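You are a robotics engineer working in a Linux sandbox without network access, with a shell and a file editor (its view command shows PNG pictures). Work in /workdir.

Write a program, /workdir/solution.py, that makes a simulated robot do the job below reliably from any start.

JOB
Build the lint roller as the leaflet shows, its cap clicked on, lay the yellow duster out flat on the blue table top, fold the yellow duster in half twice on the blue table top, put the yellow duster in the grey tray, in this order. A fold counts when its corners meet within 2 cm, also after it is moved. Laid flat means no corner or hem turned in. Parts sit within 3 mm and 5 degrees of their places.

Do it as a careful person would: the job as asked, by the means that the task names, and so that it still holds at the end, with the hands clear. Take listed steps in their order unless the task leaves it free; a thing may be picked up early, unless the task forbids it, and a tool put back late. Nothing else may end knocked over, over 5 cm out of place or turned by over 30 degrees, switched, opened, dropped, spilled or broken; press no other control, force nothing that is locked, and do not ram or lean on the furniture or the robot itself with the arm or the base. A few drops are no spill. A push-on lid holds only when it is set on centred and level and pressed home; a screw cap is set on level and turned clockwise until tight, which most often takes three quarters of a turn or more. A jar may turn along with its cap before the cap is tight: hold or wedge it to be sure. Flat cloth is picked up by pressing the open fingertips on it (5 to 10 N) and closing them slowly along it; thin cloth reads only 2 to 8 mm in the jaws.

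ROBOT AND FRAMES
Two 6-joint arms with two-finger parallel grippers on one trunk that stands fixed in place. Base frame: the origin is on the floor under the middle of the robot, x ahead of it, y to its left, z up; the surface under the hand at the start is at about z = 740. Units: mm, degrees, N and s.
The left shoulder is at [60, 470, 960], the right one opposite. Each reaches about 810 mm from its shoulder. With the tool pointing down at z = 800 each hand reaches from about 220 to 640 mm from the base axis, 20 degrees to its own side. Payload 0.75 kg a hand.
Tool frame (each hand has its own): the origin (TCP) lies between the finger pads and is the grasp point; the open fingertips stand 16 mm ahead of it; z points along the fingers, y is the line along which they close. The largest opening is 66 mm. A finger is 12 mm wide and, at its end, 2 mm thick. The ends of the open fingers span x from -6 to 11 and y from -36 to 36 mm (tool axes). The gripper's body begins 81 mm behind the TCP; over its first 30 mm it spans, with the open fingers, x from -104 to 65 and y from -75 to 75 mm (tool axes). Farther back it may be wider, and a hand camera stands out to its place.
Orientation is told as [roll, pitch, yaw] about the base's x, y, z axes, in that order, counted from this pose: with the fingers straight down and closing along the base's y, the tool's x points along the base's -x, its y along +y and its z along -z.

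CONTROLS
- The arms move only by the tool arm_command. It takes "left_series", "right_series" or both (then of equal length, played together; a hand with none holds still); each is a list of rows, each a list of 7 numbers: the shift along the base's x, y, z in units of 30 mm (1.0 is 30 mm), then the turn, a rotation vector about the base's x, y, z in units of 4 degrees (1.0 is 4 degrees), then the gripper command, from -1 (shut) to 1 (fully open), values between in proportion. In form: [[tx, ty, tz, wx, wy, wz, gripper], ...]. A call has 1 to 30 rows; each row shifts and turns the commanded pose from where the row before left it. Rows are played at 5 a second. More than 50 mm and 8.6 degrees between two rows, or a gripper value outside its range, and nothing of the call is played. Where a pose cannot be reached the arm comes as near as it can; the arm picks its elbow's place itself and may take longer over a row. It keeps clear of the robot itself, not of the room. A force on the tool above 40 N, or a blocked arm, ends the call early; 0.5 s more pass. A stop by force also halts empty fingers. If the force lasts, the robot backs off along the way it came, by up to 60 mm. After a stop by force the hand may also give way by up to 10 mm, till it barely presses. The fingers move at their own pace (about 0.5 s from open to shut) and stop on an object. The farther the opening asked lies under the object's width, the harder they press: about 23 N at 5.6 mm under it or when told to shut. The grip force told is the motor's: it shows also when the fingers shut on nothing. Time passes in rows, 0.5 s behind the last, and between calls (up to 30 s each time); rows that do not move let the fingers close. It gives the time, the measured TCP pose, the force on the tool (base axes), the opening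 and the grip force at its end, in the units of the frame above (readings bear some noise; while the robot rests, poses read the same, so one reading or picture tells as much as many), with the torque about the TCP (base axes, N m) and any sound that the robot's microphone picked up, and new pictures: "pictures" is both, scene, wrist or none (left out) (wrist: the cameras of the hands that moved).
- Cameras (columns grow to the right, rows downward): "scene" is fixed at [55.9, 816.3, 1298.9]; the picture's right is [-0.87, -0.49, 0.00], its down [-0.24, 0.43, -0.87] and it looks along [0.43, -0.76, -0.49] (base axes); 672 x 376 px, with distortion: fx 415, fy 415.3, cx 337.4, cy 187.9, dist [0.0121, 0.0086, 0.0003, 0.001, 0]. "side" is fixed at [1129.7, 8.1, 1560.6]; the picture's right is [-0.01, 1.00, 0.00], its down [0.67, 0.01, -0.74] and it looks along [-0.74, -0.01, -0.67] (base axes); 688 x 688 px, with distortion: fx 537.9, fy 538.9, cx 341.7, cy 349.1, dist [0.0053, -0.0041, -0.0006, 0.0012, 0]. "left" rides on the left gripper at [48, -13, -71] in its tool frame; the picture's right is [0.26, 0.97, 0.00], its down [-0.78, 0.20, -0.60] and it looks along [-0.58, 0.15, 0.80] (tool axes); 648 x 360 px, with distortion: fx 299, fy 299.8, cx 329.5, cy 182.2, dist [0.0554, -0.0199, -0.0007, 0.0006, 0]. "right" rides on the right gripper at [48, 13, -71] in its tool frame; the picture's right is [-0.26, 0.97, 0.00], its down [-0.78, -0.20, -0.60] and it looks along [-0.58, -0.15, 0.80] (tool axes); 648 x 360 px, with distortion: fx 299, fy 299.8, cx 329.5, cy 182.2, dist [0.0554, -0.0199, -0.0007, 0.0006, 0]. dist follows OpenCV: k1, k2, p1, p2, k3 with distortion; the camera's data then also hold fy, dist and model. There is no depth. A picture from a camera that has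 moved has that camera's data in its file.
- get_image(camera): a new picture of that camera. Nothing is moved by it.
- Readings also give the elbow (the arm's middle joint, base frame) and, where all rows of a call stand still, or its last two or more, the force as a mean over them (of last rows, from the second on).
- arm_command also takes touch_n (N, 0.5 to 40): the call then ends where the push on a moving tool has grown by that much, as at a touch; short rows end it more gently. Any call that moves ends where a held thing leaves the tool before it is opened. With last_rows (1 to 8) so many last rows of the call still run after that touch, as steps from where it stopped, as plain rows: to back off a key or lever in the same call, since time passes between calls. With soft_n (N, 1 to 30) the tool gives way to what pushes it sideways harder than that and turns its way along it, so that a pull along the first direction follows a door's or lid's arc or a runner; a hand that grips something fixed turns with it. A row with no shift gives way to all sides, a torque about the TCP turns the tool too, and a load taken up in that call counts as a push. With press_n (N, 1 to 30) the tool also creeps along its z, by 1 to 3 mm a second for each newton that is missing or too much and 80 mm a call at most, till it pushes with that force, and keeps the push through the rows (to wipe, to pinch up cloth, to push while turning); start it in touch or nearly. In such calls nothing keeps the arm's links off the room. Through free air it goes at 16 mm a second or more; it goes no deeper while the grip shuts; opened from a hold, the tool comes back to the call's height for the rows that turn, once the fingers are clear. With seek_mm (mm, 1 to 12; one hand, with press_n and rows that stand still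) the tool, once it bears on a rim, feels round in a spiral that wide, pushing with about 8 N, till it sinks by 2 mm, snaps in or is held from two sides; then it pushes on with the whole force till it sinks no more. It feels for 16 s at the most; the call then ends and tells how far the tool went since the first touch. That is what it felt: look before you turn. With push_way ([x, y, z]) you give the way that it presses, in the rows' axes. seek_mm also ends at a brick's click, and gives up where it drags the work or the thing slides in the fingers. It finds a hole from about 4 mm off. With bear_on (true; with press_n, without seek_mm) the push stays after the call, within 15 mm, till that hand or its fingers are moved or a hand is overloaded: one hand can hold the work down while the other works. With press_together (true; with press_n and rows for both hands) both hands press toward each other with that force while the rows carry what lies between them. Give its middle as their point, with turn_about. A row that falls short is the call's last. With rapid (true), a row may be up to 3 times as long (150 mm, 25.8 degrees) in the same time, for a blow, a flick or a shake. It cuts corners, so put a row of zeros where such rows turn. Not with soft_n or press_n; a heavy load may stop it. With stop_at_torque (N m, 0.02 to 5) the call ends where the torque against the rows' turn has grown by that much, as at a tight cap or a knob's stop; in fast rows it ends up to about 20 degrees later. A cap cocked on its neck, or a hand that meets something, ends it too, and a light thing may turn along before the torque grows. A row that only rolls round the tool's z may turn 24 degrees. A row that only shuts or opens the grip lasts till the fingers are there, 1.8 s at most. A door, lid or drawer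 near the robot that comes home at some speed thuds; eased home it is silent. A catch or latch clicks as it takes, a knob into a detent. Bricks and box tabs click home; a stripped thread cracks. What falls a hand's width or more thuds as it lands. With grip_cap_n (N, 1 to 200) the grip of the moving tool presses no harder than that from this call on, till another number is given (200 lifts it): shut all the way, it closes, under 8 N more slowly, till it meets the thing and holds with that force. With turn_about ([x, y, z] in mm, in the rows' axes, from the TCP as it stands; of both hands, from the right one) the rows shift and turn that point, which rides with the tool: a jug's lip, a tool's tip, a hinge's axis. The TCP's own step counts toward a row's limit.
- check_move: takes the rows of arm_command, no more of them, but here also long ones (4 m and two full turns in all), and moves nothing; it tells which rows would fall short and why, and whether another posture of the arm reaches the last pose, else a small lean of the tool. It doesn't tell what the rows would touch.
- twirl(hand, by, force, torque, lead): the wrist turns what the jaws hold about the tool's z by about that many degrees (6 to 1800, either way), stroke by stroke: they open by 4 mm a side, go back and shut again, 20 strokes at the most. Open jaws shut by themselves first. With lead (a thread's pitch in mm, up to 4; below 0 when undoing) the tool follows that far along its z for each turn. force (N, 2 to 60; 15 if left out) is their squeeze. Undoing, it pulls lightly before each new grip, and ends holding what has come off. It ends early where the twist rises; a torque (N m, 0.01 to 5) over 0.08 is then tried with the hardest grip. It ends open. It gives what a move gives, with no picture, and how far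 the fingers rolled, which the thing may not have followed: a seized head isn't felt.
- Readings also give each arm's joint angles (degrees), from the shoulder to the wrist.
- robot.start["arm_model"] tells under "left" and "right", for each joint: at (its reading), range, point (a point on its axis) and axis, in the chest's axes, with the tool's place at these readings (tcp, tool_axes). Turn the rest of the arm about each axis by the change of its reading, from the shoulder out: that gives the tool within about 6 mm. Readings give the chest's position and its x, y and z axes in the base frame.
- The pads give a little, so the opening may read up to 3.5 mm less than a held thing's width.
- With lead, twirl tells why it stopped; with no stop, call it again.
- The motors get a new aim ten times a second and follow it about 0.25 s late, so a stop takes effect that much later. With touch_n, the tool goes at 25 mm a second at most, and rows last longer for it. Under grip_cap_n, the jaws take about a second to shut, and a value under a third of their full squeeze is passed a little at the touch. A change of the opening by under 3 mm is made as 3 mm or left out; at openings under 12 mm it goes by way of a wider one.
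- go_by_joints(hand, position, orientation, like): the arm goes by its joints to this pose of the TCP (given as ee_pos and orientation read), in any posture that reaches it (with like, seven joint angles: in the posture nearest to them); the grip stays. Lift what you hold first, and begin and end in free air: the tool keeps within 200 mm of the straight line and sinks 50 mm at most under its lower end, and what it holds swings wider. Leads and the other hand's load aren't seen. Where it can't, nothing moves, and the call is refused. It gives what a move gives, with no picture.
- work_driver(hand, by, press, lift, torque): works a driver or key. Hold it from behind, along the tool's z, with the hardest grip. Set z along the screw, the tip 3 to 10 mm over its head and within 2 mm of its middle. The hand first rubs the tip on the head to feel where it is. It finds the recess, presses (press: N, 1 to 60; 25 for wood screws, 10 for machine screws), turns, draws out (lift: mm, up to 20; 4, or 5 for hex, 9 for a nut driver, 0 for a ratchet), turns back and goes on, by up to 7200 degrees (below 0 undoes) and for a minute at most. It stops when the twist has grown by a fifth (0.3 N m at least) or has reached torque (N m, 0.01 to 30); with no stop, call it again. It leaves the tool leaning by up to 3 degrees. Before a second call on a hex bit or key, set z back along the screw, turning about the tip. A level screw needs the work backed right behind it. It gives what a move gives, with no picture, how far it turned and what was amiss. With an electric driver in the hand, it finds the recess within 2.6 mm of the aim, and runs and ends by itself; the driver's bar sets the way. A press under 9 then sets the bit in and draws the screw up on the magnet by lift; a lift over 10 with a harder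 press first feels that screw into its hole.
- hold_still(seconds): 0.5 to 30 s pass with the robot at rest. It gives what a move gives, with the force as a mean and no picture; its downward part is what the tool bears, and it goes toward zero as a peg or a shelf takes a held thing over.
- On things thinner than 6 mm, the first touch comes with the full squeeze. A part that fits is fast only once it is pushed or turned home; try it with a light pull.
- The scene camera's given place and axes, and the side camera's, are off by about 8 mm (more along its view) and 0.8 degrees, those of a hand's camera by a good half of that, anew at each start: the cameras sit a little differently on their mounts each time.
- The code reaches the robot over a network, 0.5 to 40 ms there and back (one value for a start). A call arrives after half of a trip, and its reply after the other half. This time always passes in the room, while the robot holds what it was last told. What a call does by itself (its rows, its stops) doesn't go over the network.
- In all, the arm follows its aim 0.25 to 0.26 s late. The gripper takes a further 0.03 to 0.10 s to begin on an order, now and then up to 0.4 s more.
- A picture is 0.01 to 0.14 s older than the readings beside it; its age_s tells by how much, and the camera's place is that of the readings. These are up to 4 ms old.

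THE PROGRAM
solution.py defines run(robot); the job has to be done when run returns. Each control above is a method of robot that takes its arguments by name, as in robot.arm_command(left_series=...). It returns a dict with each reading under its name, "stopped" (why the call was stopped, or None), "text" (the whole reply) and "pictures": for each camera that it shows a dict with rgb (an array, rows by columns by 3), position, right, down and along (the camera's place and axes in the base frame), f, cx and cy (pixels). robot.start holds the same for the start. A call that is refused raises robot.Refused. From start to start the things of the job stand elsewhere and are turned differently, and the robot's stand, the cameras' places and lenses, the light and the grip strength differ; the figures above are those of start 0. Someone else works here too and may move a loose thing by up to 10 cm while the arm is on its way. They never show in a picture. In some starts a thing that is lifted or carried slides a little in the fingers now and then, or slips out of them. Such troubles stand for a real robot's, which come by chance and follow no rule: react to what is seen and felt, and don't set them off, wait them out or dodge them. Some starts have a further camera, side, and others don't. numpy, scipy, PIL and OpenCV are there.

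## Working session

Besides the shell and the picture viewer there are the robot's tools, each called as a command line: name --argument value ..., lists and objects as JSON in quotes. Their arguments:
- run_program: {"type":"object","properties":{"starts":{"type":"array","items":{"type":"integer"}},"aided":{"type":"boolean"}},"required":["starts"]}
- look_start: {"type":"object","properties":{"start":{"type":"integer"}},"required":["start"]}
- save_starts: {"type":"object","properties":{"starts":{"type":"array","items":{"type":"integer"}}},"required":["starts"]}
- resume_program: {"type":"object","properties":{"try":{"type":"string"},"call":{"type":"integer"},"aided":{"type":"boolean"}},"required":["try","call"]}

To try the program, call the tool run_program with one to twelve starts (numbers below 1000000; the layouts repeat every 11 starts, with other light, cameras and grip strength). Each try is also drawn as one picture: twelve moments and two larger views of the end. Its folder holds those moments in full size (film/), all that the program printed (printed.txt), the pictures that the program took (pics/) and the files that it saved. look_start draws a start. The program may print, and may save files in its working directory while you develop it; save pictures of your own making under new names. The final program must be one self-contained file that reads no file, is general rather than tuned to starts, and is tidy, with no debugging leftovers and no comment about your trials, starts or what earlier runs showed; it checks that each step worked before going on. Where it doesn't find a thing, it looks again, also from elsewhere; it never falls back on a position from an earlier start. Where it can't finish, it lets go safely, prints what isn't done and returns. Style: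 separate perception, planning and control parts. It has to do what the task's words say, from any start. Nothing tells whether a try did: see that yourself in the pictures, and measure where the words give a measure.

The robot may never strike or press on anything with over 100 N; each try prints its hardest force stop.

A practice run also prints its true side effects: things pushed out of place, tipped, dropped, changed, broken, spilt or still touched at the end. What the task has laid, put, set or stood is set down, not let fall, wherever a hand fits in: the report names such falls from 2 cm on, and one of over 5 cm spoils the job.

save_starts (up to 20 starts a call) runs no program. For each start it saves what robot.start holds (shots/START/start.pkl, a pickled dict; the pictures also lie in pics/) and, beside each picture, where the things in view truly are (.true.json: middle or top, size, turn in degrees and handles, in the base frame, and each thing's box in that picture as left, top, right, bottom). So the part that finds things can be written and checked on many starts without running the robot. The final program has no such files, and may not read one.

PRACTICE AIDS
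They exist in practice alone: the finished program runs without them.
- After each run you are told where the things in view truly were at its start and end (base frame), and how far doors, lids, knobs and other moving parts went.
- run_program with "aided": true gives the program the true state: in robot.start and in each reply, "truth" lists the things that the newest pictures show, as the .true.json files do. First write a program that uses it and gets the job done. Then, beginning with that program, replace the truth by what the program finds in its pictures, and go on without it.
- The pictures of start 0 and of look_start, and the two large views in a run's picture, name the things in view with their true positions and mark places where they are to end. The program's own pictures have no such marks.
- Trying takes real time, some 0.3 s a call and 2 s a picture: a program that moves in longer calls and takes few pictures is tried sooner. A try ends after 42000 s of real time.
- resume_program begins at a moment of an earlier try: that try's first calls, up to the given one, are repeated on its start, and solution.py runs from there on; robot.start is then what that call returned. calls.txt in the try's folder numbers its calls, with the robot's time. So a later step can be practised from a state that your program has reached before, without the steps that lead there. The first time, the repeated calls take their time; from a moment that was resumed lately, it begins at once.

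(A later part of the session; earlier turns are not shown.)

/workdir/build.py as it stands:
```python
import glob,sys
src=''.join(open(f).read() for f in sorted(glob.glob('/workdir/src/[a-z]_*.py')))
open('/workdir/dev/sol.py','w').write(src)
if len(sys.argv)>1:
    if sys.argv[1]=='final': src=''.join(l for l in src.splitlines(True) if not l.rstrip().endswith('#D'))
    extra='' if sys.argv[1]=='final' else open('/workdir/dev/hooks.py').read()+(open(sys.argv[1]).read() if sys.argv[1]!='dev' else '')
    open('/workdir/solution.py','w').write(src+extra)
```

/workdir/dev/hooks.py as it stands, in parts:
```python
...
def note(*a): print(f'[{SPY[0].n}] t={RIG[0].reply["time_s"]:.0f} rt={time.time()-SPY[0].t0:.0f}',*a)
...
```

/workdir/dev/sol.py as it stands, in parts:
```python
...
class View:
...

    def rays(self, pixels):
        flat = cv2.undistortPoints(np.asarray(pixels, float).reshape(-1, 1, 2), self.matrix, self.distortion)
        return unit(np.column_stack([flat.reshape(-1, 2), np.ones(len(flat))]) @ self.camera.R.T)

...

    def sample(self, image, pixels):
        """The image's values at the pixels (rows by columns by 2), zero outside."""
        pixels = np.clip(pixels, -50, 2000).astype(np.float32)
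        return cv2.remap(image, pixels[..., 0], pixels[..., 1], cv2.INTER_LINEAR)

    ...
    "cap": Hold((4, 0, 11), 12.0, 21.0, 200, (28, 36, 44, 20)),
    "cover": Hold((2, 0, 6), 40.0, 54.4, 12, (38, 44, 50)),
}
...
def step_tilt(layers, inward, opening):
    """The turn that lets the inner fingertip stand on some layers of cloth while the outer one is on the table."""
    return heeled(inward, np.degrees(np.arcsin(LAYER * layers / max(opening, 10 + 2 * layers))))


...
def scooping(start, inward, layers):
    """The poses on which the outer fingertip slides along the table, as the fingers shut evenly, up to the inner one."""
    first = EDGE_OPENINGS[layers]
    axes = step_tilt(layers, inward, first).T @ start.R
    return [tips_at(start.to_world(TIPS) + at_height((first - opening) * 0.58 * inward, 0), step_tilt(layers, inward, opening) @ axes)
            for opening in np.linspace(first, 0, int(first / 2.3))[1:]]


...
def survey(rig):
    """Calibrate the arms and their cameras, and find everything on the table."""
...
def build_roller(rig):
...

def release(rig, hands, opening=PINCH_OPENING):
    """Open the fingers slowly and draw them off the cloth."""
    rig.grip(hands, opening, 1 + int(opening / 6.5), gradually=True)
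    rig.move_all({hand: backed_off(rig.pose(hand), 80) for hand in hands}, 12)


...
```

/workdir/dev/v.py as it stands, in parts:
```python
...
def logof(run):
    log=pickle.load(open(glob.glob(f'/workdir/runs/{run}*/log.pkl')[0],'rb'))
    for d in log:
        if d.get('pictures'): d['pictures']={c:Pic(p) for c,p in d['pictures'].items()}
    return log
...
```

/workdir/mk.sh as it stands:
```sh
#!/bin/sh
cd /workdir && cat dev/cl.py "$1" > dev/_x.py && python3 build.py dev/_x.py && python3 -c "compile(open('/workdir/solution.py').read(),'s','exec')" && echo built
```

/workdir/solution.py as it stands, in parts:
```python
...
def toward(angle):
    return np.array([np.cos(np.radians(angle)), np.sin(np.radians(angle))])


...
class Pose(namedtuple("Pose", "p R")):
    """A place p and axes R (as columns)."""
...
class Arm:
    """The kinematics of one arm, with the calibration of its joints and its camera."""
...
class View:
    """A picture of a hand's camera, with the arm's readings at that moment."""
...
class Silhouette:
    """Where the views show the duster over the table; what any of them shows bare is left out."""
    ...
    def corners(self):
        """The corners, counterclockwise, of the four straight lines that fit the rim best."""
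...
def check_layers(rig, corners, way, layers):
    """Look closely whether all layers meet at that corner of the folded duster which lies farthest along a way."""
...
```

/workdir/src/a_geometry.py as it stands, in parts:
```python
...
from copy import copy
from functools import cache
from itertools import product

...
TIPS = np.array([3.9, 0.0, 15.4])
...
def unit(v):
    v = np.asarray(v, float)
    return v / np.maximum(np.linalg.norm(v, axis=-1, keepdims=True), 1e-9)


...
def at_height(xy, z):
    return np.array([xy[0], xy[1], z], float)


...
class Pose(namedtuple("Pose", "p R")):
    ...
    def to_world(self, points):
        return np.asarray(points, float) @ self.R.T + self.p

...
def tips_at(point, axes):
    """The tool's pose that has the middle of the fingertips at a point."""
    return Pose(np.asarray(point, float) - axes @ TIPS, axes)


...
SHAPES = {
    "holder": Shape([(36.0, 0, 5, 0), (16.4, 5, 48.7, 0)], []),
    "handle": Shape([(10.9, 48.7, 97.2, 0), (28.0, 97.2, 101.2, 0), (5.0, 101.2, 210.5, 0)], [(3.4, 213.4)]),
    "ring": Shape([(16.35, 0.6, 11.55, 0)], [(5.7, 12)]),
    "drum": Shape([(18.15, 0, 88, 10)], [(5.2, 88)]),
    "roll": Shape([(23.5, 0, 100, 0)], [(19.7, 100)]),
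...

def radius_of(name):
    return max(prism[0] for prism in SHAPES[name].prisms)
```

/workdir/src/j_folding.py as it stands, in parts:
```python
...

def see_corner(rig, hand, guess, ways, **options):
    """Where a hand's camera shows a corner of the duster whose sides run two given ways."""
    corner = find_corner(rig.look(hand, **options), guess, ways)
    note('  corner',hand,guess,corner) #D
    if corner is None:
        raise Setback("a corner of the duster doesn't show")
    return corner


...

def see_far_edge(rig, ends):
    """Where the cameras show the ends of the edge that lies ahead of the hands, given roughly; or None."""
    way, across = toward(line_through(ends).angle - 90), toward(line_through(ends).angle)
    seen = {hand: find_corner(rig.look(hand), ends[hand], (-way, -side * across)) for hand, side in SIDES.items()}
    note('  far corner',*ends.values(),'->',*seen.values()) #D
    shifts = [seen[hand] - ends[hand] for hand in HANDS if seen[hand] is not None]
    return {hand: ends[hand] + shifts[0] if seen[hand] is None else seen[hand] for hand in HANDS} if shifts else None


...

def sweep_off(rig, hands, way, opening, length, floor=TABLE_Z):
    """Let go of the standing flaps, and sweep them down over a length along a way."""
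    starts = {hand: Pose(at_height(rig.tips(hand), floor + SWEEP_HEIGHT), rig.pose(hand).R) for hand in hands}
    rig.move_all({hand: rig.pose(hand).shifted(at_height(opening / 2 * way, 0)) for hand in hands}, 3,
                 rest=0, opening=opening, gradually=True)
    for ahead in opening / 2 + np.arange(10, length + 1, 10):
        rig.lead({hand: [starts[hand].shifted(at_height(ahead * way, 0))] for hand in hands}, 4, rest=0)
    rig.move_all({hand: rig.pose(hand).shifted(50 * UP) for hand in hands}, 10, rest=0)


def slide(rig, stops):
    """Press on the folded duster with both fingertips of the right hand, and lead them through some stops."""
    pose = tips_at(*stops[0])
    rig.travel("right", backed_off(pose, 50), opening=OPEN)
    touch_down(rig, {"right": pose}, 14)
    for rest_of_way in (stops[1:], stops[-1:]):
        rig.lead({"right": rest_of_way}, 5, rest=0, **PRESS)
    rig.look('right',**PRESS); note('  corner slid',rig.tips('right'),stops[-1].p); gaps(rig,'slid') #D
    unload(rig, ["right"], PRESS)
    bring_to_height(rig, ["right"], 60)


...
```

```bash
cd /workdir && cat > /tmp/e1.py <<'EOF'
import sys; sys.path.insert(0,'/workdir/dev'); from ed import *
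sub('a_geometry','from functools import cache\n','')
sub('a_geometry','''

def radius_of(name):
    return max(prism[0] for prism in SHAPES[name].prisms)
''','''def radius_of(name): return max(prism[0] for prism in SHAPES[name].prisms) #D
''')
cut('b_vision','    def rays(self, pixels):','    def sample(self, image','''    def rays(self, pixels): #D
        flat = cv2.undistortPoints(np.asarray(pixels, float).reshape(-1, 1, 2), self.matrix, self.distortion) #D
        return unit(np.column_stack([flat.reshape(-1, 2), np.ones(len(flat))]) @ self.camera.R.T) #D
    def on_level(self, pixels, z): #D
        rays = self.rays(pixels) #D
        return self.camera.p + rays * ((z - self.camera.p[2]) / np.minimum(rays[:, 2], -0.05))[:, None] #D
''')
sub('e_planning','''    return [tips_at(start.to_world(TIPS) + at_height((first - opening) * 0.58 * inward, 0), step_tilt(layers, inward, opening) @ axes)
            for opening in np.linspace(first, 0, int(first / 2.3))[1:]]''','''    return [tips_at(start.to_world(TIPS) + at_height((first - opening) * 0.58 * inward, 0),
                    step_tilt(layers, inward, opening) @ axes) for opening in np.linspace(first, 0, int(first / 2.3))[1:]]''')
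sub('e_planning','54.4, 12, (38','54.4, 16, (38')
s=open('/workdir/src/j_folding.py').read()
a=s[s.index('def see_corner('):s.index('def see_far_edge(')]
b=s[s.index('def sweep_off('):s.index('def slide(')]
s=s.replace(a,'').replace(b,'')
open('/workdir/src/j_folding.py','w').write(s)
sub('i_duster','def release(rig, hands',a+b+'def release(rig, hands')
EOF
python3 /tmp/e1.py && python3 build.py && cat dev/x_all.py dev/x_r5.py; tail -5 src/a_geometry.py; sed -n 1,80p dev/hooks.py
```

```text
def main(rig,spy):
    try:
        for done in do_job(rig): note('DONE',done)
    except Failure: traceback.print_exc(limit=-2,file=sys.stdout)
    clear_hands(rig)
def main(rig,spy):
    V=dict(ck='107_start73/ck_upright1',n=738,layers=1,span=314.6,flaps=(24.8,26.8),margins=(12.9,18.5),ends=((474.7,22.6),(477.3,-331.9))); V.update(VARIANT); globals().update({k:v for k,v in V.items() if k.isupper()})
    restore(rig,f'/workdir/runs/{V["ck"]}.pkl'); spy.n=V['n']
    ends={h:np.array(o,float) for h,o in zip(HANDS,V['ends'])}; way=toward(line_through(ends).angle-90)
    if rig.tips('left')[2]<780: rig.lead(line_between(rig).stops(way, LANDING[::-1]), 10)
    edge=lay_on(rig,ends,{h:f+4 for h,f in zip(HANDS,V['flaps'])},dict(zip(HANDS,V['margins'])),V['span'],V['layers'])
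    sweep_off(rig,way,46,20); gaps(rig,'=SWEPT')
    for inset in (30,12): iron(rig,edge,inset); gaps(rig,f'=IRON{inset}')
    park(rig); closeup(rig,'=FOLD1')
    centre=turn_strip(rig,edge.centre-87*way); centre=fold(rig,centre,2); checkpoint(rig,'fold2'); closeup(rig,'=FOLD2'); put_in_tray(rig,centre)


def height_of(name):
    return SHAPES[name].prisms[-1][2]
def radius_of(name): return max(prism[0] for prism in SHAPES[name].prisms) #D


# ---------------- development hooks (never in the final file) ----------------
import sys, pickle, time, traceback, os
np.set_printoptions(suppress=True, linewidth=200, precision=1)
NAMES={'lint roller handle':'stand','bearing ring':'ring','roller drum':'drum','fresh lint roll':'roll','roller end cap':'cap','roller cover':'cover','yellow duster':'duster','grey tray':'tray','leaflet':'leaflet'}
class Spy:
    def __init__(s, robot):
        s.r=robot; s.start=robot.start; s.Refused=robot.Refused; s.log=[]; s.truth={}; s.n=0; s.t0=time.time(); s.keep('start',{},robot.start)
    def keep(s,name,kw,r):
        d={k:v for k,v in r.items() if k!='text'}; d['call']=name; d['n']=s.n; d['kw']=kw
        f=sys._getframe(2); tags=[]
        while f and f.f_code.co_name!='run': tags.append(f.f_code.co_name); f=f.f_back
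        d['tag']='/'.join(tags[::-1])
        if RIG[0] is not None: d['arms']={h:(a.offsets.copy(),tuple(a.mount)) for h,a in RIG[0].arms.items()}
        if d.get('pictures'): d['pictures']={c:{**p,'rgb':cv2.imencode('.jpg',np.asarray(p['rgb']),[1,95,cv2.IMWRITE_JPEG_SAMPLING_FACTOR,cv2.IMWRITE_JPEG_SAMPLING_FACTOR_444])[1]} for c,p in d['pictures'].items()}
        s.log.append(d)
        for t in r.get('truth',[]):
            if t['name'] in NAMES: s.truth[NAMES[t['name']]]=t
        if r.get('stopped') or r.get('heard'): print(f'  [{s.n}] {d["tag"]} stop:',r.get('stopped'),'| sound:',r.get('heard'))
    def __getattr__(s,name):
        def call(**kw):
            r=getattr(s.r,name)(**kw); s.n+=1; s.keep(name,kw,r); return r
        return call
RIG=[None]; SPY=[None]
def note(*a): print(f'[{SPY[0].n}] t={RIG[0].reply["time_s"]:.0f} rt={time.time()-SPY[0].t0:.0f}',*a)
def plain(x):
    if isinstance(x,Body): return ('B',x.name,tuple(x.pose))
    if isinstance(x,Pose): return ('P',tuple(x))
    return x
def unplain(x):
    if isinstance(x,tuple) and isinstance(x[0],str): return Body(x[1],Pose(*x[2])) if x[0]=='B' else Pose(*x[1])
    return x
def checkpoint(rig,name):
    st=dict(n=SPY[0].n,arms={h:(a.offsets,tuple(a.mount)) for h,a in rig.arms.items()},openings=dict(rig.openings),held={h:plain(b) for h,b in rig.held.items()},
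            bodies={n:plain(b) for n,b in rig.scene.bodies.items()},leaflet=plain(rig.scene.leaflet),tray=plain(rig.scene.tray),front=rig.scene.front)
    pickle.dump(st,open(f'ck_{name}.pkl','wb')); note('checkpoint',name)
def restore(rig,path):
    st=pickle.load(open(path,'rb'))
    for h,(o,m) in st['arms'].items(): rig.arms[h].offsets=o; rig.arms[h].mount=Pose(*m)
    rig.openings=st['openings']; rig.held={h:unplain(b) for h,b in st['held'].items()}
    rig.scene.bodies={n:unplain(b) for n,b in st['bodies'].items()}; rig.scene.leaflet=unplain(st['leaflet']); rig.scene.tray=unplain(st['tray'])
    SPY[0].n=st['n']; rig.scene.front=st.get('front') or rig.scene.bodies['stand'].pose.p[0]-280
def run(robot):
    sys.stdout=open('out.txt','w',buffering=1)
    spy=SPY[0]=Spy(robot); rig=RIG[0]=Rig(spy)
    try: main(rig,spy)
    except Exception: traceback.print_exc(file=sys.stdout)
    pickle.dump(spy.log,open('log.pkl','wb'))
```

```bash
cd /workdir && cat dev/x_build.py; python3 build.py final && cat > /tmp/t1.py <<'EOF'
import sys; sys.path.insert(0,'/workdir/dev'); sys.path.insert(0,'/workdir')
from v import *
import solution as S, time
log=logof('131_start114')
idx=[i for i,d in enumerate(log) if 'right' in d.get('pictures',{})]
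print([(i,log[i]['tag'][-50:]) for i in idx])
def vo(d):
    a=S.Arm('right'); a.offsets=d['arms']['right'][0]; a.mount=S.Pose(*d['arms']['right'][1]); return S.View(a,d['pictures']['right'],d)
ov=[i for i in idx if 'look_at_rectangle' in log[i]['tag']]
views=[vo(log[i]) for i in ov[:2]]
cl=S.Silhouette(views,*S.CLOTH_AREA,2.0,747); c=cl.corners(); print(c)
S.gaze=lambda rig,hand,targets,d,a:(print(targets),views)[1]
class R:
    def time_left(s): return 1e4
for L in (2,4):
    try: S.check_layers(R(),c,S.toward(45),L); print('ok')
    except S.Setback as e: print(e)
EOF
python3 /tmp/t1.py; python3 dev/names.py 2>&1 | grep -v "unused local" | head
```

```text
def main(rig,spy):
    if int(os.getcwd().split('start')[-1])%2: SEATS['roll']=SEATS['roll']._replace(tilt=0)
    survey(rig); checkpoint(rig,'survey')
    try: build_roller(rig)
    except (Lost,Failure):
        traceback.print_exc(file=sys.stdout); checkpoint(rig,'fail'); tour(rig,'left',PART_VIEWS['left'][:2])
[(2, '_packet/look_at_rectangle/look_over/gaze/look/play'), (4, '_packet/look_at_rectangle/look_over/gaze/look/play'), (12, 'main/put_in_tray/turn_packet/slide/look/play'), (20, '_packet/look_at_rectangle/look_over/gaze/look/play'), (22, '_packet/look_at_rectangle/look_over/gaze/look/play'), (34, 'main/put_in_tray/take_packet/look/play'), (41, 'main/put_in_tray/take_packet/look/play'), (46, '_packet/look_at_rectangle/look_over/gaze/look/play'), (48, '_packet/look_at_rectangle/look_over/gaze/look/play'), (61, 'main/put_in_tray/take_packet/look/play'), (68, 'main/put_in_tray/take_packet/look/play'), (73, '_packet/look_at_rectangle/look_over/gaze/look/play'), (75, '_packet/look_at_rectangle/look_over/gaze/look/play'), (86, 'main/put_in_tray/take_packet/look/play'), (93, 'main/put_in_tray/take_packet/look/play'),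 (98, '_packet/look_at_rectangle/look_over/gaze/look/play'), (100, '_packet/look_at_rectangle/look_over/gaze/look/play'), (111, 'main/put_in_tray/take_packet/look/play'), (118, 'main/put_in_tray/take_packet/look/play'), (126, '_packet/look_at_rectangle/look_over/gaze/look/play'), (128, '_packet/look_at_rectangle/look_over/gaze/look/play'), (137, 'main/put_in_tray/square_up/slide/look/play'), (145, 'ain/put_in_tray/square_up/look_over/gaze/look/play'), (147, 'ain/put_in_tray/square_up/look_over/gaze/look/play'), (150, 'main/put_in_tray/square_up/closeup/gaze/look/play')]
[[ 278.9 -174.6]
 [ 458.4 -188.3]
 [ 470.2  -10.3]
 [ 290.8    8.4]]
[array([418.5, -28.3])]
the duster's corners don't meet
[array([418.5, -28.3])]
ok
```

```bash
cd /workdir && cat > dev/x_ro.py <<'EOF'
def main(rig,spy):
    survey(rig); build_roller(rig); note('BUILT')
EOF
./mk.sh dev/x_ro.py; grep -l "Trying again" runs/1[0-3]*/out.txt | tr '\n' ' '; echo; for f in runs/1[0-3]*/out.txt; do awk -v f=$f '/ across /{s=$0; sub(/.*\[/,"",s); split(s,a," "); if (a[3]<-7) print f, $0}' $f; done | head -30
```

```text
built
runs/113_start79/out.txt runs/114_start95/out.txt runs/122_start109/out.txt runs/122_start111/out.txt runs/123_start122/out.txt 
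runs/123_start115/out.txt [175] t=257 rt=347 across 0.84 83 [  0.4   0.  -11.1  -0.   -1.4  -0. ]
runs/123_start123/out.txt [216] t=282 rt=389 across 0.9 90 [  3.2  -0.1 -10.9   0.   -0.6   0. ]
```

run_program --starts '[79,95,109,111,122,115,123,118]' --aided true

```text
start 79: the program ran to its end; ended at 466 s after 379 calls; force stops 0; side effects: none; picture: runs/132_start79/film.png
truly, at the start (base frame, mm): roller drum middle [417.0, 47.0, 784.0], turned 107.0 degrees; bearing ring middle [592.0, 145.0, 746.0], turned -58.0 degrees; fresh lint roll middle [532.0, 341.0, 790.0], turned 6.0 degrees; roller cover middle [389.0, 171.0, 802.0], turned 59.0 degrees; roller end cap middle [491.0, 131.0, 749.0], turned -148.0 degrees; yellow duster middle [489.0, -119.0, 763.0], its own corners [[559.0, -13.0, 761.0], [481.0, -103.0, 741.0], [383.0, -135.0, 741.0], [559.0, -143.0, 760.0]], 20% lying open; blue table top top [610.0, -45.0, 740.0], turned -90.0 degrees; tray top [440.0, -390.0, 744.0], turned -90.0 degrees; lint roller handle middle [540.0, 225.0, 849.0], turned -90.0 degrees; grey tray middle [440.0, -390.0, 755.0], turned -90.0 degrees
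truly, at the end (base frame, mm): roller drum middle [540.0, 225.0, 897.0], turned 151.0 degrees; bearing ring middle [540.0, 225.0, 847.0], turned -78.0 degrees; fresh lint roll middle [541.0, 225.0, 891.0], turned 43.0 degrees; roller cover middle [541.0, 225.0, 903.0], turned 118.0 degrees; roller end cap middle [540.0, 225.0, 951.0], turned -165.0 degrees; yellow duster middle [489.0, -119.0, 763.0], its own corners [[559.0, -13.0, 761.0], [481.0, -103.0, 741.0], [383.0, -135.0, 741.0], [559.0, -143.0, 760.0]], 20% lying open; blue table top top [610.0, -45.0, 740.0], turned -90.0 degrees; tray top [440.0, -390.0, 744.0], turned -90.0 degrees; grey tray middle [440.0, -390.0, 755.0], turned -90.0 degrees; lint roller handle middle [540.0, 225.0, 849.0], turned -87.0 degrees

start 95: the program ran to its end; ended at 441 s after 357 calls; force stops 0; side effects: none; picture: runs/132_start95/film.png
truly, at the start (base frame, mm): roller drum middle [394.0, 209.0, 784.0], turned 146.0 degrees; bearing ring middle [357.0, 27.0, 746.0], turned -159.0 degrees; fresh lint roll middle [316.0, 329.0, 790.0], turned -138.0 degrees; roller cover middle [491.0, 236.0, 802.0], turned -123.0 degrees; roller end cap middle [293.0, 104.0, 749.0], turned -70.0 degrees; yellow duster middle [516.0, -216.0, 761.0], its own corners [[553.0, -104.0, 762.0], [509.0, -210.0, 741.0], [432.0, -316.0, 741.0], [584.0, -200.0, 750.0]], 18% lying open; blue table top top [560.0, -145.0, 740.0], turned -90.0 degrees; tray top [390.0, -490.0, 744.0], turned -90.0 degrees; lint roller handle middle [490.0, 125.0, 849.0], turned -90.0 degrees
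truly, at the end (base frame, mm): roller drum middle [490.0, 125.0, 897.0], turned 105.0 degrees; bearing ring middle [490.0, 124.0, 847.0], turned -158.0 degrees; fresh lint roll middle [489.0, 125.0, 891.0], turned 149.0 degrees; roller cover middle [488.0, 127.0, 903.0], turned -90.0 degrees; roller end cap middle [490.0, 125.0, 951.0], turned -41.0 degrees; yellow duster middle [516.0, -216.0, 761.0], its own corners [[553.0, -104.0, 762.0], [509.0, -210.0, 741.0], [432.0, -316.0, 741.0], [584.0, -200.0, 750.0]], 18% lying open; blue table top top [560.0, -145.0, 740.0], turned -90.0 degrees; tray top [390.0, -490.0, 744.0], turned -90.0 degrees; grey tray middle [390.0, -490.0, 755.0], turned -90.0 degrees

start 109: the program ran to its end; ended at 463 s after 359 calls; force stops 0; side effects: none; picture: runs/132_start109/film.png
truly, at the start (base frame, mm): roller drum middle [400.0, 141.0, 784.0], turned -29.0 degrees; bearing ring middle [391.0, 42.0, 746.0], turned 112.0 degrees; fresh lint roll middle [481.0, 116.0, 790.0], turned 69.0 degrees; roller cover middle [302.0, 302.0, 802.0], turned -10.0 degrees; roller end cap middle [328.0, 136.0, 749.0], turned -124.0 degrees; yellow duster middle [462.0, -98.0, 761.0], its own corners [[515.0, 9.0, 756.0], [451.0, -92.0, 741.0], [358.0, -149.0, 741.0], [531.0, -105.0, 769.0]], 19% lying open; blue table top top [560.0, -45.0, 740.0], turned -90.0 degrees; tray top [390.0, -390.0, 744.0], turned -90.0 degrees; lint roller handle middle [490.0, 225.0, 849.0], turned -90.0 degrees; leaflet middle [692.0, 302.0, 873.0], turned -102.0 degrees; grey tray middle [390.0, -390.0, 755.0], turned -90.0 degrees
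truly, at the end (base frame, mm): roller drum middle [490.0, 225.0, 897.0], turned -19.0 degrees; bearing ring middle [490.0, 225.0, 847.0], turned 100.0 degrees; fresh lint roll middle [490.0, 225.0, 891.0], turned 39.0 degrees; roller cover middle [490.0, 223.0, 903.0], turned 86.0 degrees; roller end cap middle [490.0, 225.0, 951.0], turned -89.0 degrees; yellow duster middle [462.0, -98.0, 761.0], its own corners [[515.0, 9.0, 756.0], [451.0, -92.0, 741.0], [358.0, -149.0, 741.0], [531.0, -105.0, 769.0]], 19% lying open; blue table top top [560.0, -45.0, 740.0], turned -90.0 degrees; tray top [390.0, -390.0, 744.0], turned -90.0 degrees; grey tray middle [390.0, -390.0, 755.0], turned -90.0 degrees; lint roller handle middle [490.0, 225.0, 849.0], turned -93.0 degrees

start 111: the program ran to its end; ended at 460 s after 360 calls; force stops 0; side effects: none; picture: runs/132_start111/film.png
truly, at the start (base frame, mm): roller drum middle [360.0, 122.0, 784.0], turned -81.0 degrees; bearing ring middle [511.0, 365.0, 746.0], turned 53.0 degrees; fresh lint roll middle [301.0, 260.0, 790.0], turned 88.0 degrees; roller cover middle [377.0, 196.0, 802.0], turned 178.0 degrees; roller end cap middle [418.0, 327.0, 749.0], turned 86.0 degrees; yellow duster middle [536.0, -24.0, 763.0], its own corners [[595.0, 72.0, 746.0], [526.0, -4.0, 741.0], [431.0, -61.0, 741.0], [600.0, -45.0, 761.0]], 18% lying open; blue table top top [610.0, 5.0, 740.0], turned -90.0 degrees; tray top [440.0, -340.0, 744.0], turned -90.0 degrees; lint roller handle middle [540.0, 275.0, 849.0], turned -90.0 degrees; grey tray middle [440.0, -340.0, 755.0], turned -90.0 degrees
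truly, at the end (base frame, mm): roller drum middle [540.0, 274.0, 897.0], turned -128.0 degrees; bearing ring middle [540.0, 275.0, 847.0], turned 101.0 degrees; fresh lint roll middle [541.0, 274.0, 891.0], turned 175.0 degrees; roller cover middle [541.0, 272.0, 903.0], turned -94.0 degrees; roller end cap middle [540.0, 275.0, 951.0], turned 145.0 degrees; yellow duster middle [536.0, -24.0, 763.0], its own corners [[595.0, 72.0, 746.0], [526.0, -4.0, 741.0], [431.0, -61.0, 741.0], [600.0, -45.0, 761.0]], 18% lying open; blue table top top [610.0, 5.0, 740.0], turned -90.0 degrees; tray top [440.0, -340.0, 744.0], turned -90.0 degrees; grey tray middle [440.0, -340.0, 755.0], turned -90.0 degrees; lint roller handle middle [540.0, 275.0, 849.0], turned -89.0 degrees

start 122: the program ran to its end; ended at 480 s after 384 calls; force stops 0; side effects: none; picture: runs/132_start122/film.png
truly, at the start (base frame, mm): roller drum middle [360.0, 122.0, 784.0], turned -81.0 degrees; bearing ring middle [511.0, 365.0, 746.0], turned 53.0 degrees; fresh lint roll middle [301.0, 260.0, 790.0], turned 88.0 degrees; roller cover middle [377.0, 196.0, 802.0], turned 178.0 degrees; roller end cap middle [418.0, 327.0, 749.0], turned 86.0 degrees; yellow duster middle [536.0, -24.0, 763.0], its own corners [[595.0, 71.0, 746.0], [526.0, -4.0, 741.0], [431.0, -62.0, 741.0], [600.0, -45.0, 761.0]], 18% lying open; blue table top top [610.0, 5.0, 740.0], turned -90.0 degrees; tray top [440.0, -340.0, 744.0], turned -90.0 degrees; lint roller handle middle [540.0, 275.0, 849.0], turned -90.0 degrees; leaflet middle [752.0, 322.0, 873.0], turned -79.0 degrees; grey tray middle [440.0, -340.0, 755.0], turned -90.0 degrees
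truly, at the end (base frame, mm): roller drum middle [540.0, 275.0, 897.0], turned -125.0 degrees; bearing ring middle [540.0, 275.0, 847.0], turned 123.0 degrees; fresh lint roll middle [541.0, 274.0, 891.0], turned 174.0 degrees; roller cover middle [541.0, 276.0, 903.0], turned -92.0 degrees; roller end cap middle [540.0, 275.0, 951.0], turned 146.0 degrees; yellow duster middle [536.0, -24.0, 763.0], its own corners [[595.0, 71.0, 746.0], [526.0, -4.0, 741.0], [431.0, -62.0, 741.0], [600.0, -45.0, 761.0]], 18% lying open; blue table top top [610.0, 5.0, 740.0], turned -90.0 degrees; tray top [440.0, -340.0, 744.0], turned -90.0 degrees; grey tray middle [440.0, -340.0, 755.0], turned -90.0 degrees; lint roller handle middle [540.0, 275.0, 849.0], turned -87.0 degrees

start 115: the program ran to its end; ended at 469 s after 352 calls; force stops 0; side effects: none; picture: runs/132_start115/film.png
truly, at the start (base frame, mm): roller drum middle [413.0, 390.0, 784.0], turned 163.0 degrees; bearing ring middle [302.0, 156.0, 746.0], turned 130.0 degrees; fresh lint roll middle [336.0, 308.0, 790.0], turned -88.0 degrees; roller cover middle [456.0, 469.0, 802.0], turned -41.0 degrees; roller end cap middle [225.0, 356.0, 749.0], turned 158.0 degrees; yellow duster middle [383.0, -14.0, 761.0], its own corners [[452.0, 73.0, 748.0], [373.0, -22.0, 741.0], [281.0, -45.0, 742.0], [448.0, -35.0, 749.0]], 18% lying open; blue table top top [510.0, 5.0, 740.0], turned -90.0 degrees; tray top [340.0, -340.0, 744.0], turned -90.0 degrees; lint roller handle middle [440.0, 275.0, 849.0], turned -90.0 degrees; grey tray middle [340.0, -340.0, 755.0], turned -90.0 degrees
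truly, at the end (base frame, mm): roller drum middle [440.0, 275.0, 897.0], turned 131.0 degrees; bearing ring middle [440.0, 275.0, 847.0], turned -74.0 degrees; fresh lint roll middle [440.0, 275.0, 891.0], turned -10.0 degrees; roller cover middle [441.0, 274.0, 903.0], turned 15.0 degrees; roller end cap middle [440.0, 275.0, 951.0], turned -67.0 degrees; yellow duster middle [383.0, -14.0, 761.0], its own corners [[452.0, 73.0, 748.0], [373.0, -22.0, 741.0], [281.0, -45.0, 742.0], [448.0, -35.0, 749.0]], 18% lying open; blue table top top [510.0, 5.0, 740.0], turned -90.0 degrees; tray top [340.0, -340.0, 744.0], turned -90.0 degrees; lint roller handle middle [440.0, 275.0, 849.0], turned -85.0 degrees; grey tray middle [340.0, -340.0, 755.0], turned -90.0 degrees; leaflet middle [637.0, 366.0, 873.0], turned -99.0 degrees

start 123: the program ran to its end; ended at 471 s after 376 calls; force stops 0; side effects: none; picture: runs/132_start123/film.png
truly, at the start (base frame, mm): roller drum middle [417.0, 47.0, 784.0], turned 107.0 degrees; bearing ring middle [592.0, 145.0, 746.0], turned -58.0 degrees; fresh lint roll middle [532.0, 341.0, 790.0], turned 6.0 degrees; roller cover middle [389.0, 171.0, 802.0], turned 59.0 degrees; roller end cap middle [491.0, 131.0, 749.0], turned -148.0 degrees; yellow duster middle [489.0, -119.0, 763.0], its own corners [[559.0, -13.0, 761.0], [481.0, -103.0, 741.0], [383.0, -135.0, 741.0], [559.0, -143.0, 760.0]], 20% lying open; blue table top top [610.0, -45.0, 740.0], turned -90.0 degrees; tray top [440.0, -390.0, 744.0], turned -90.0 degrees; lint roller handle middle [540.0, 225.0, 849.0], turned -90.0 degrees; grey tray middle [440.0, -390.0, 755.0], turned -90.0 degrees
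truly, at the end (base frame, mm): roller drum middle [540.0, 225.0, 897.0], turned 147.0 degrees; bearing ring middle [540.0, 225.0, 847.0], turned -80.0 degrees; fresh lint roll middle [539.0, 225.0, 891.0], turned 44.0 degrees; roller cover middle [540.0, 226.0, 903.0], turned 119.0 degrees; roller end cap middle [540.0, 225.0, 951.0], turned -164.0 degrees; yellow duster middle [489.0, -119.0, 763.0], its own corners [[559.0, -13.0, 761.0], [481.0, -103.0, 741.0], [383.0, -135.0, 741.0], [559.0, -143.0, 760.0]], 20% lying open; blue table top top [610.0, -45.0, 740.0], turned -90.0 degrees; tray top [440.0, -390.0, 744.0], turned -90.0 degrees; grey tray middle [440.0, -390.0, 755.0], turned -90.0 degrees; lint roller handle middle [540.0, 225.0, 849.0], turned -88.0 degrees

start 118: the program ran to its end; ended at 473 s after 369 calls; force stops 0; side effects: none; picture: runs/132_start118/film.png
truly, at the start (base frame, mm): roller drum middle [483.0, 105.0, 784.0], turned 107.0 degrees; bearing ring middle [421.0, 382.0, 746.0], turned 118.0 degrees; fresh lint roll middle [259.0, 358.0, 790.0], turned 22.0 degrees; roller cover middle [397.0, 261.0, 802.0], turned -131.0 degrees; roller end cap middle [393.0, 124.0, 749.0], turned -100.0 degrees; yellow duster middle [448.0, -138.0, 758.0], its own corners [[474.0, -24.0, 763.0], [438.0, -124.0, 741.0], [386.0, -263.0, 741.0], [515.0, -126.0, 773.0]], 18% lying open; blue table top top [560.0, -95.0, 740.0], turned -90.0 degrees; tray top [390.0, -440.0, 744.0], turned -90.0 degrees; lint roller handle middle [490.0, 175.0, 849.0], turned -90.0 degrees; grey tray middle [390.0, -440.0, 755.0], turned -90.0 degrees
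truly, at the end (base frame, mm): roller drum middle [490.0, 175.0, 897.0], turned 24.0 degrees; bearing ring middle [490.0, 175.0, 847.0], turned -169.0 degrees; fresh lint roll middle [489.0, 176.0, 891.0], turned 107.0 degrees; roller cover middle [489.0, 175.0, 903.0], turned -73.0 degrees; roller end cap middle [490.0, 175.0, 951.0], turned -108.0 degrees; yellow duster middle [448.0, -138.0, 758.0], its own corners [[474.0, -24.0, 763.0], [438.0, -124.0, 741.0], [386.0, -263.0, 741.0], [515.0, -126.0, 773.0]], 18% lying open; blue table top top [560.0, -95.0, 740.0], turned -90.0 degrees; tray top [390.0, -440.0, 744.0], turned -90.0 degrees; grey tray middle [390.0, -440.0, 755.0], turned -90.0 degrees; lint roller handle middle [490.0, 175.0, 849.0], turned -96.0 degrees; model drawer unit middle [330.0, 780.0, 769.0], turned -90.0 degrees
```

```bash
cd /workdir; grep -h "Trying\|Traceback\|BUILT\|short\|SHORT" runs/132*/out.txt; for f in runs/132*/out.txt; do echo $f $(grep -c "ENTER.*False" $f) $(grep "sound" $f | sed 's/.*sound://' | tr '\n' ';'); done; grep -v '#D$' src/a_geometry.py | sed -n 25,40p; nproc; uptime
```

```text
[359] t=462 rt=589 BUILT
[360] t=460 rt=590 BUILT
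[352] t=469 rt=588 BUILT
[369] t=473 rt=585 BUILT
[384] t=480 rt=626 BUILT
[376] t=471 rt=615 BUILT
[379] t=466 rt=622 BUILT
[357] t=441 rt=582 BUILT
runs/132_start109/out.txt 0 snap;
runs/132_start111/out.txt 0 snap;
runs/132_start115/out.txt 0 snap;
runs/132_start118/out.txt 0 snap;
runs/132_start122/out.txt 1 snap;
runs/132_start123/out.txt 0 snap;
runs/132_start79/out.txt 0 snap;
runs/132_start95/out.txt 0 snap;
TIPS = np.array([3.9, 0.0, 15.4])


class Failure(Exception):
    """A step of the job can't be done."""


class Setback(Exception):
    """A step went wrong, but it can be begun anew."""


def unit(v):
    v = np.asarray(v, float)
    return v / np.maximum(np.linalg.norm(v, axis=-1, keepdims=True), 1e-9)


2
 23:58:10 up 16:54,  0 users,  load average: 0.13, 0.66, 0.63
```

```bash
cd /workdir && for f in runs/123*/out.txt runs/122*/out.txt; do echo $f $(grep "DONE\|anew" $f | sed 's/.*rt=\([0-9]*\) DONE/\1:/; s/Spreading the duster anew: the duster//' | tr '\n' ' '); done
```

```text
runs/123_start112/out.txt 619: 1 2425: 2 3819: 3
runs/123_start113/out.txt 686: 1 2582: 2 4494: 3
runs/123_start114/out.txt 646: 1 1847: 2 3350: 3
runs/123_start115/out.txt 670: 1 's hem doesn't lie open. 1657: 1 's hem doesn't lie open. 2552: 1 's hem doesn't lie open. 3719: 1
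runs/123_start116/out.txt 666: 1 4350: 2 's edges don't meet. 4889: 1
runs/123_start117/out.txt 664: 1 2426: 2 4232: 3
runs/123_start118/out.txt 639: 1 's hem doesn't lie open. 1665: 1 3521: 2 4968: 3
runs/123_start119/out.txt 640: 1 's hem doesn't lie open. 1582: 1 's hem doesn't lie open. 2415: 1 4434: 2 5677: 3
runs/123_start120/out.txt 702: 1 2484: 2 4194: 3
runs/123_start121/out.txt 652: 1 2346: 2 4027: 3
runs/123_start122/out.txt
runs/123_start123/out.txt 677: 1 's hem doesn't lie open. 2150: 1
runs/122_start100/out.txt 697: 1 1993: 2 3753: 3 doesn't lie as it should. 4265: 1
runs/122_start101/out.txt 743: 1 2600: 2 4104: 3 4575: 4
runs/122_start102/out.txt 779: 1 's hem doesn't lie open. 1645: 1 's hem doesn't lie open. 2370: 1 's hem doesn't lie open. 3159: 1 's hem doesn't lie open. 4024: 1
runs/122_start103/out.txt 650: 1
runs/122_start104/out.txt 675: 1 's hem doesn't lie open. 1627: 1 's hem doesn't lie open. 2463: 1 's hem doesn't lie open. 3235: 1 's hem doesn't lie open. 4182: 1
runs/122_start105/out.txt 724: 1 Spreading the duster anew: a tip of the duster can't be pinched. 2444: 1 's hem doesn't lie open. 3232: 1 's hem doesn't lie open. 4099: 1
runs/122_start106/out.txt 684: 1 's hem doesn't lie open. 2019: 1 's hem doesn't lie open. 2768: 1 's hem doesn't lie open. 3540: 1 5054: 2 6613: 3 7034: 4
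runs/122_start107/out.txt 700: 1 2578: 2 4204: 3 doesn't lie as it should. 4694: 1
runs/122_start108/out.txt 751: 1 's hem doesn't lie open. 1689: 1 's hem doesn't lie open. 2581: 1 4255: 2 5646: 3 6072: 4
runs/122_start109/out.txt
runs/122_start110/out.txt 689: 1 's hem doesn't lie open. 1657: 1 's hem doesn't lie open. 2581: 1 's hem doesn't lie open. 3376: 1 's hem doesn't lie open. 4267: 1
runs/122_start111/out.txt
```

```bash
cd /workdir && ls runs/132_start79 runs/132_start79/pics | head -30; head -c 600 runs/132_start79/calls.txt; cat runs/132_start79/pics/$(ls runs/132_start79/pics | grep json | tail -1) | head -c 700; df -h /workdir | tail -1; du -sh runs
```

```text
runs/132_start79:
calls.txt
ck_cap.pkl
ck_cover.pkl
ck_drum.pkl
ck_ring.pkl
ck_roll.pkl
film
film.png
log.pkl
out.txt
pics
printed.txt
solution.py

runs/132_start79/pics:
000_left.json
000_left.png
000_right.json
000_right.png
000_scene.json
000_scene.png
000_side.json
000_side.png
002_right.json
002_right.png
004_right.json
004_right.png
007_right.json
007_right.png
1 1.8 s arm_command
2 2.5 s arm_command
3 4.0 s arm_command
4 4.8 s arm_command
5 7.9 s arm_command
6 8.6 s arm_command
7 10.0 s arm_command
8 10.7 s arm_command
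9 12.2 s arm_command
10 12.9 s arm_command
11 15.1 s arm_command
12 15.8 s arm_command
13 20.2 s arm_command
14 20.9 s arm_command
15 23.6 s arm_command
16 24.4 s arm_command
17 26.1 s arm_command
18 26.8 s arm_command
19 30.0 s arm_command
20 30.7 s arm_command
21 34.3 s arm_command
22 35.0 s arm_command
23 36.5 s arm_command
24 42.1 s arm_command
25 42.8 s arm_command
26 44.3 s arm_command
27 45.1 s arm_command
28 46.6 s arm_command{"position": [402.3, 12.2, 980.2], "right": [-0.7852, 0.6019, 0.1458], "down": [0.2121, 0.04, 0.9764], "along": [0.5818, 0.7976, -0.1591], "f": 299.0, "cx": 329.5, "cy": 182.2, "fy": 299.8, "dist": [0.0554, -0.0199, -0.0007, 0.0006, 0], "model": "radial", "age_s": 0.026}/dev/vda        252G  8.7G   73G  11% /
7.0G	runs
```

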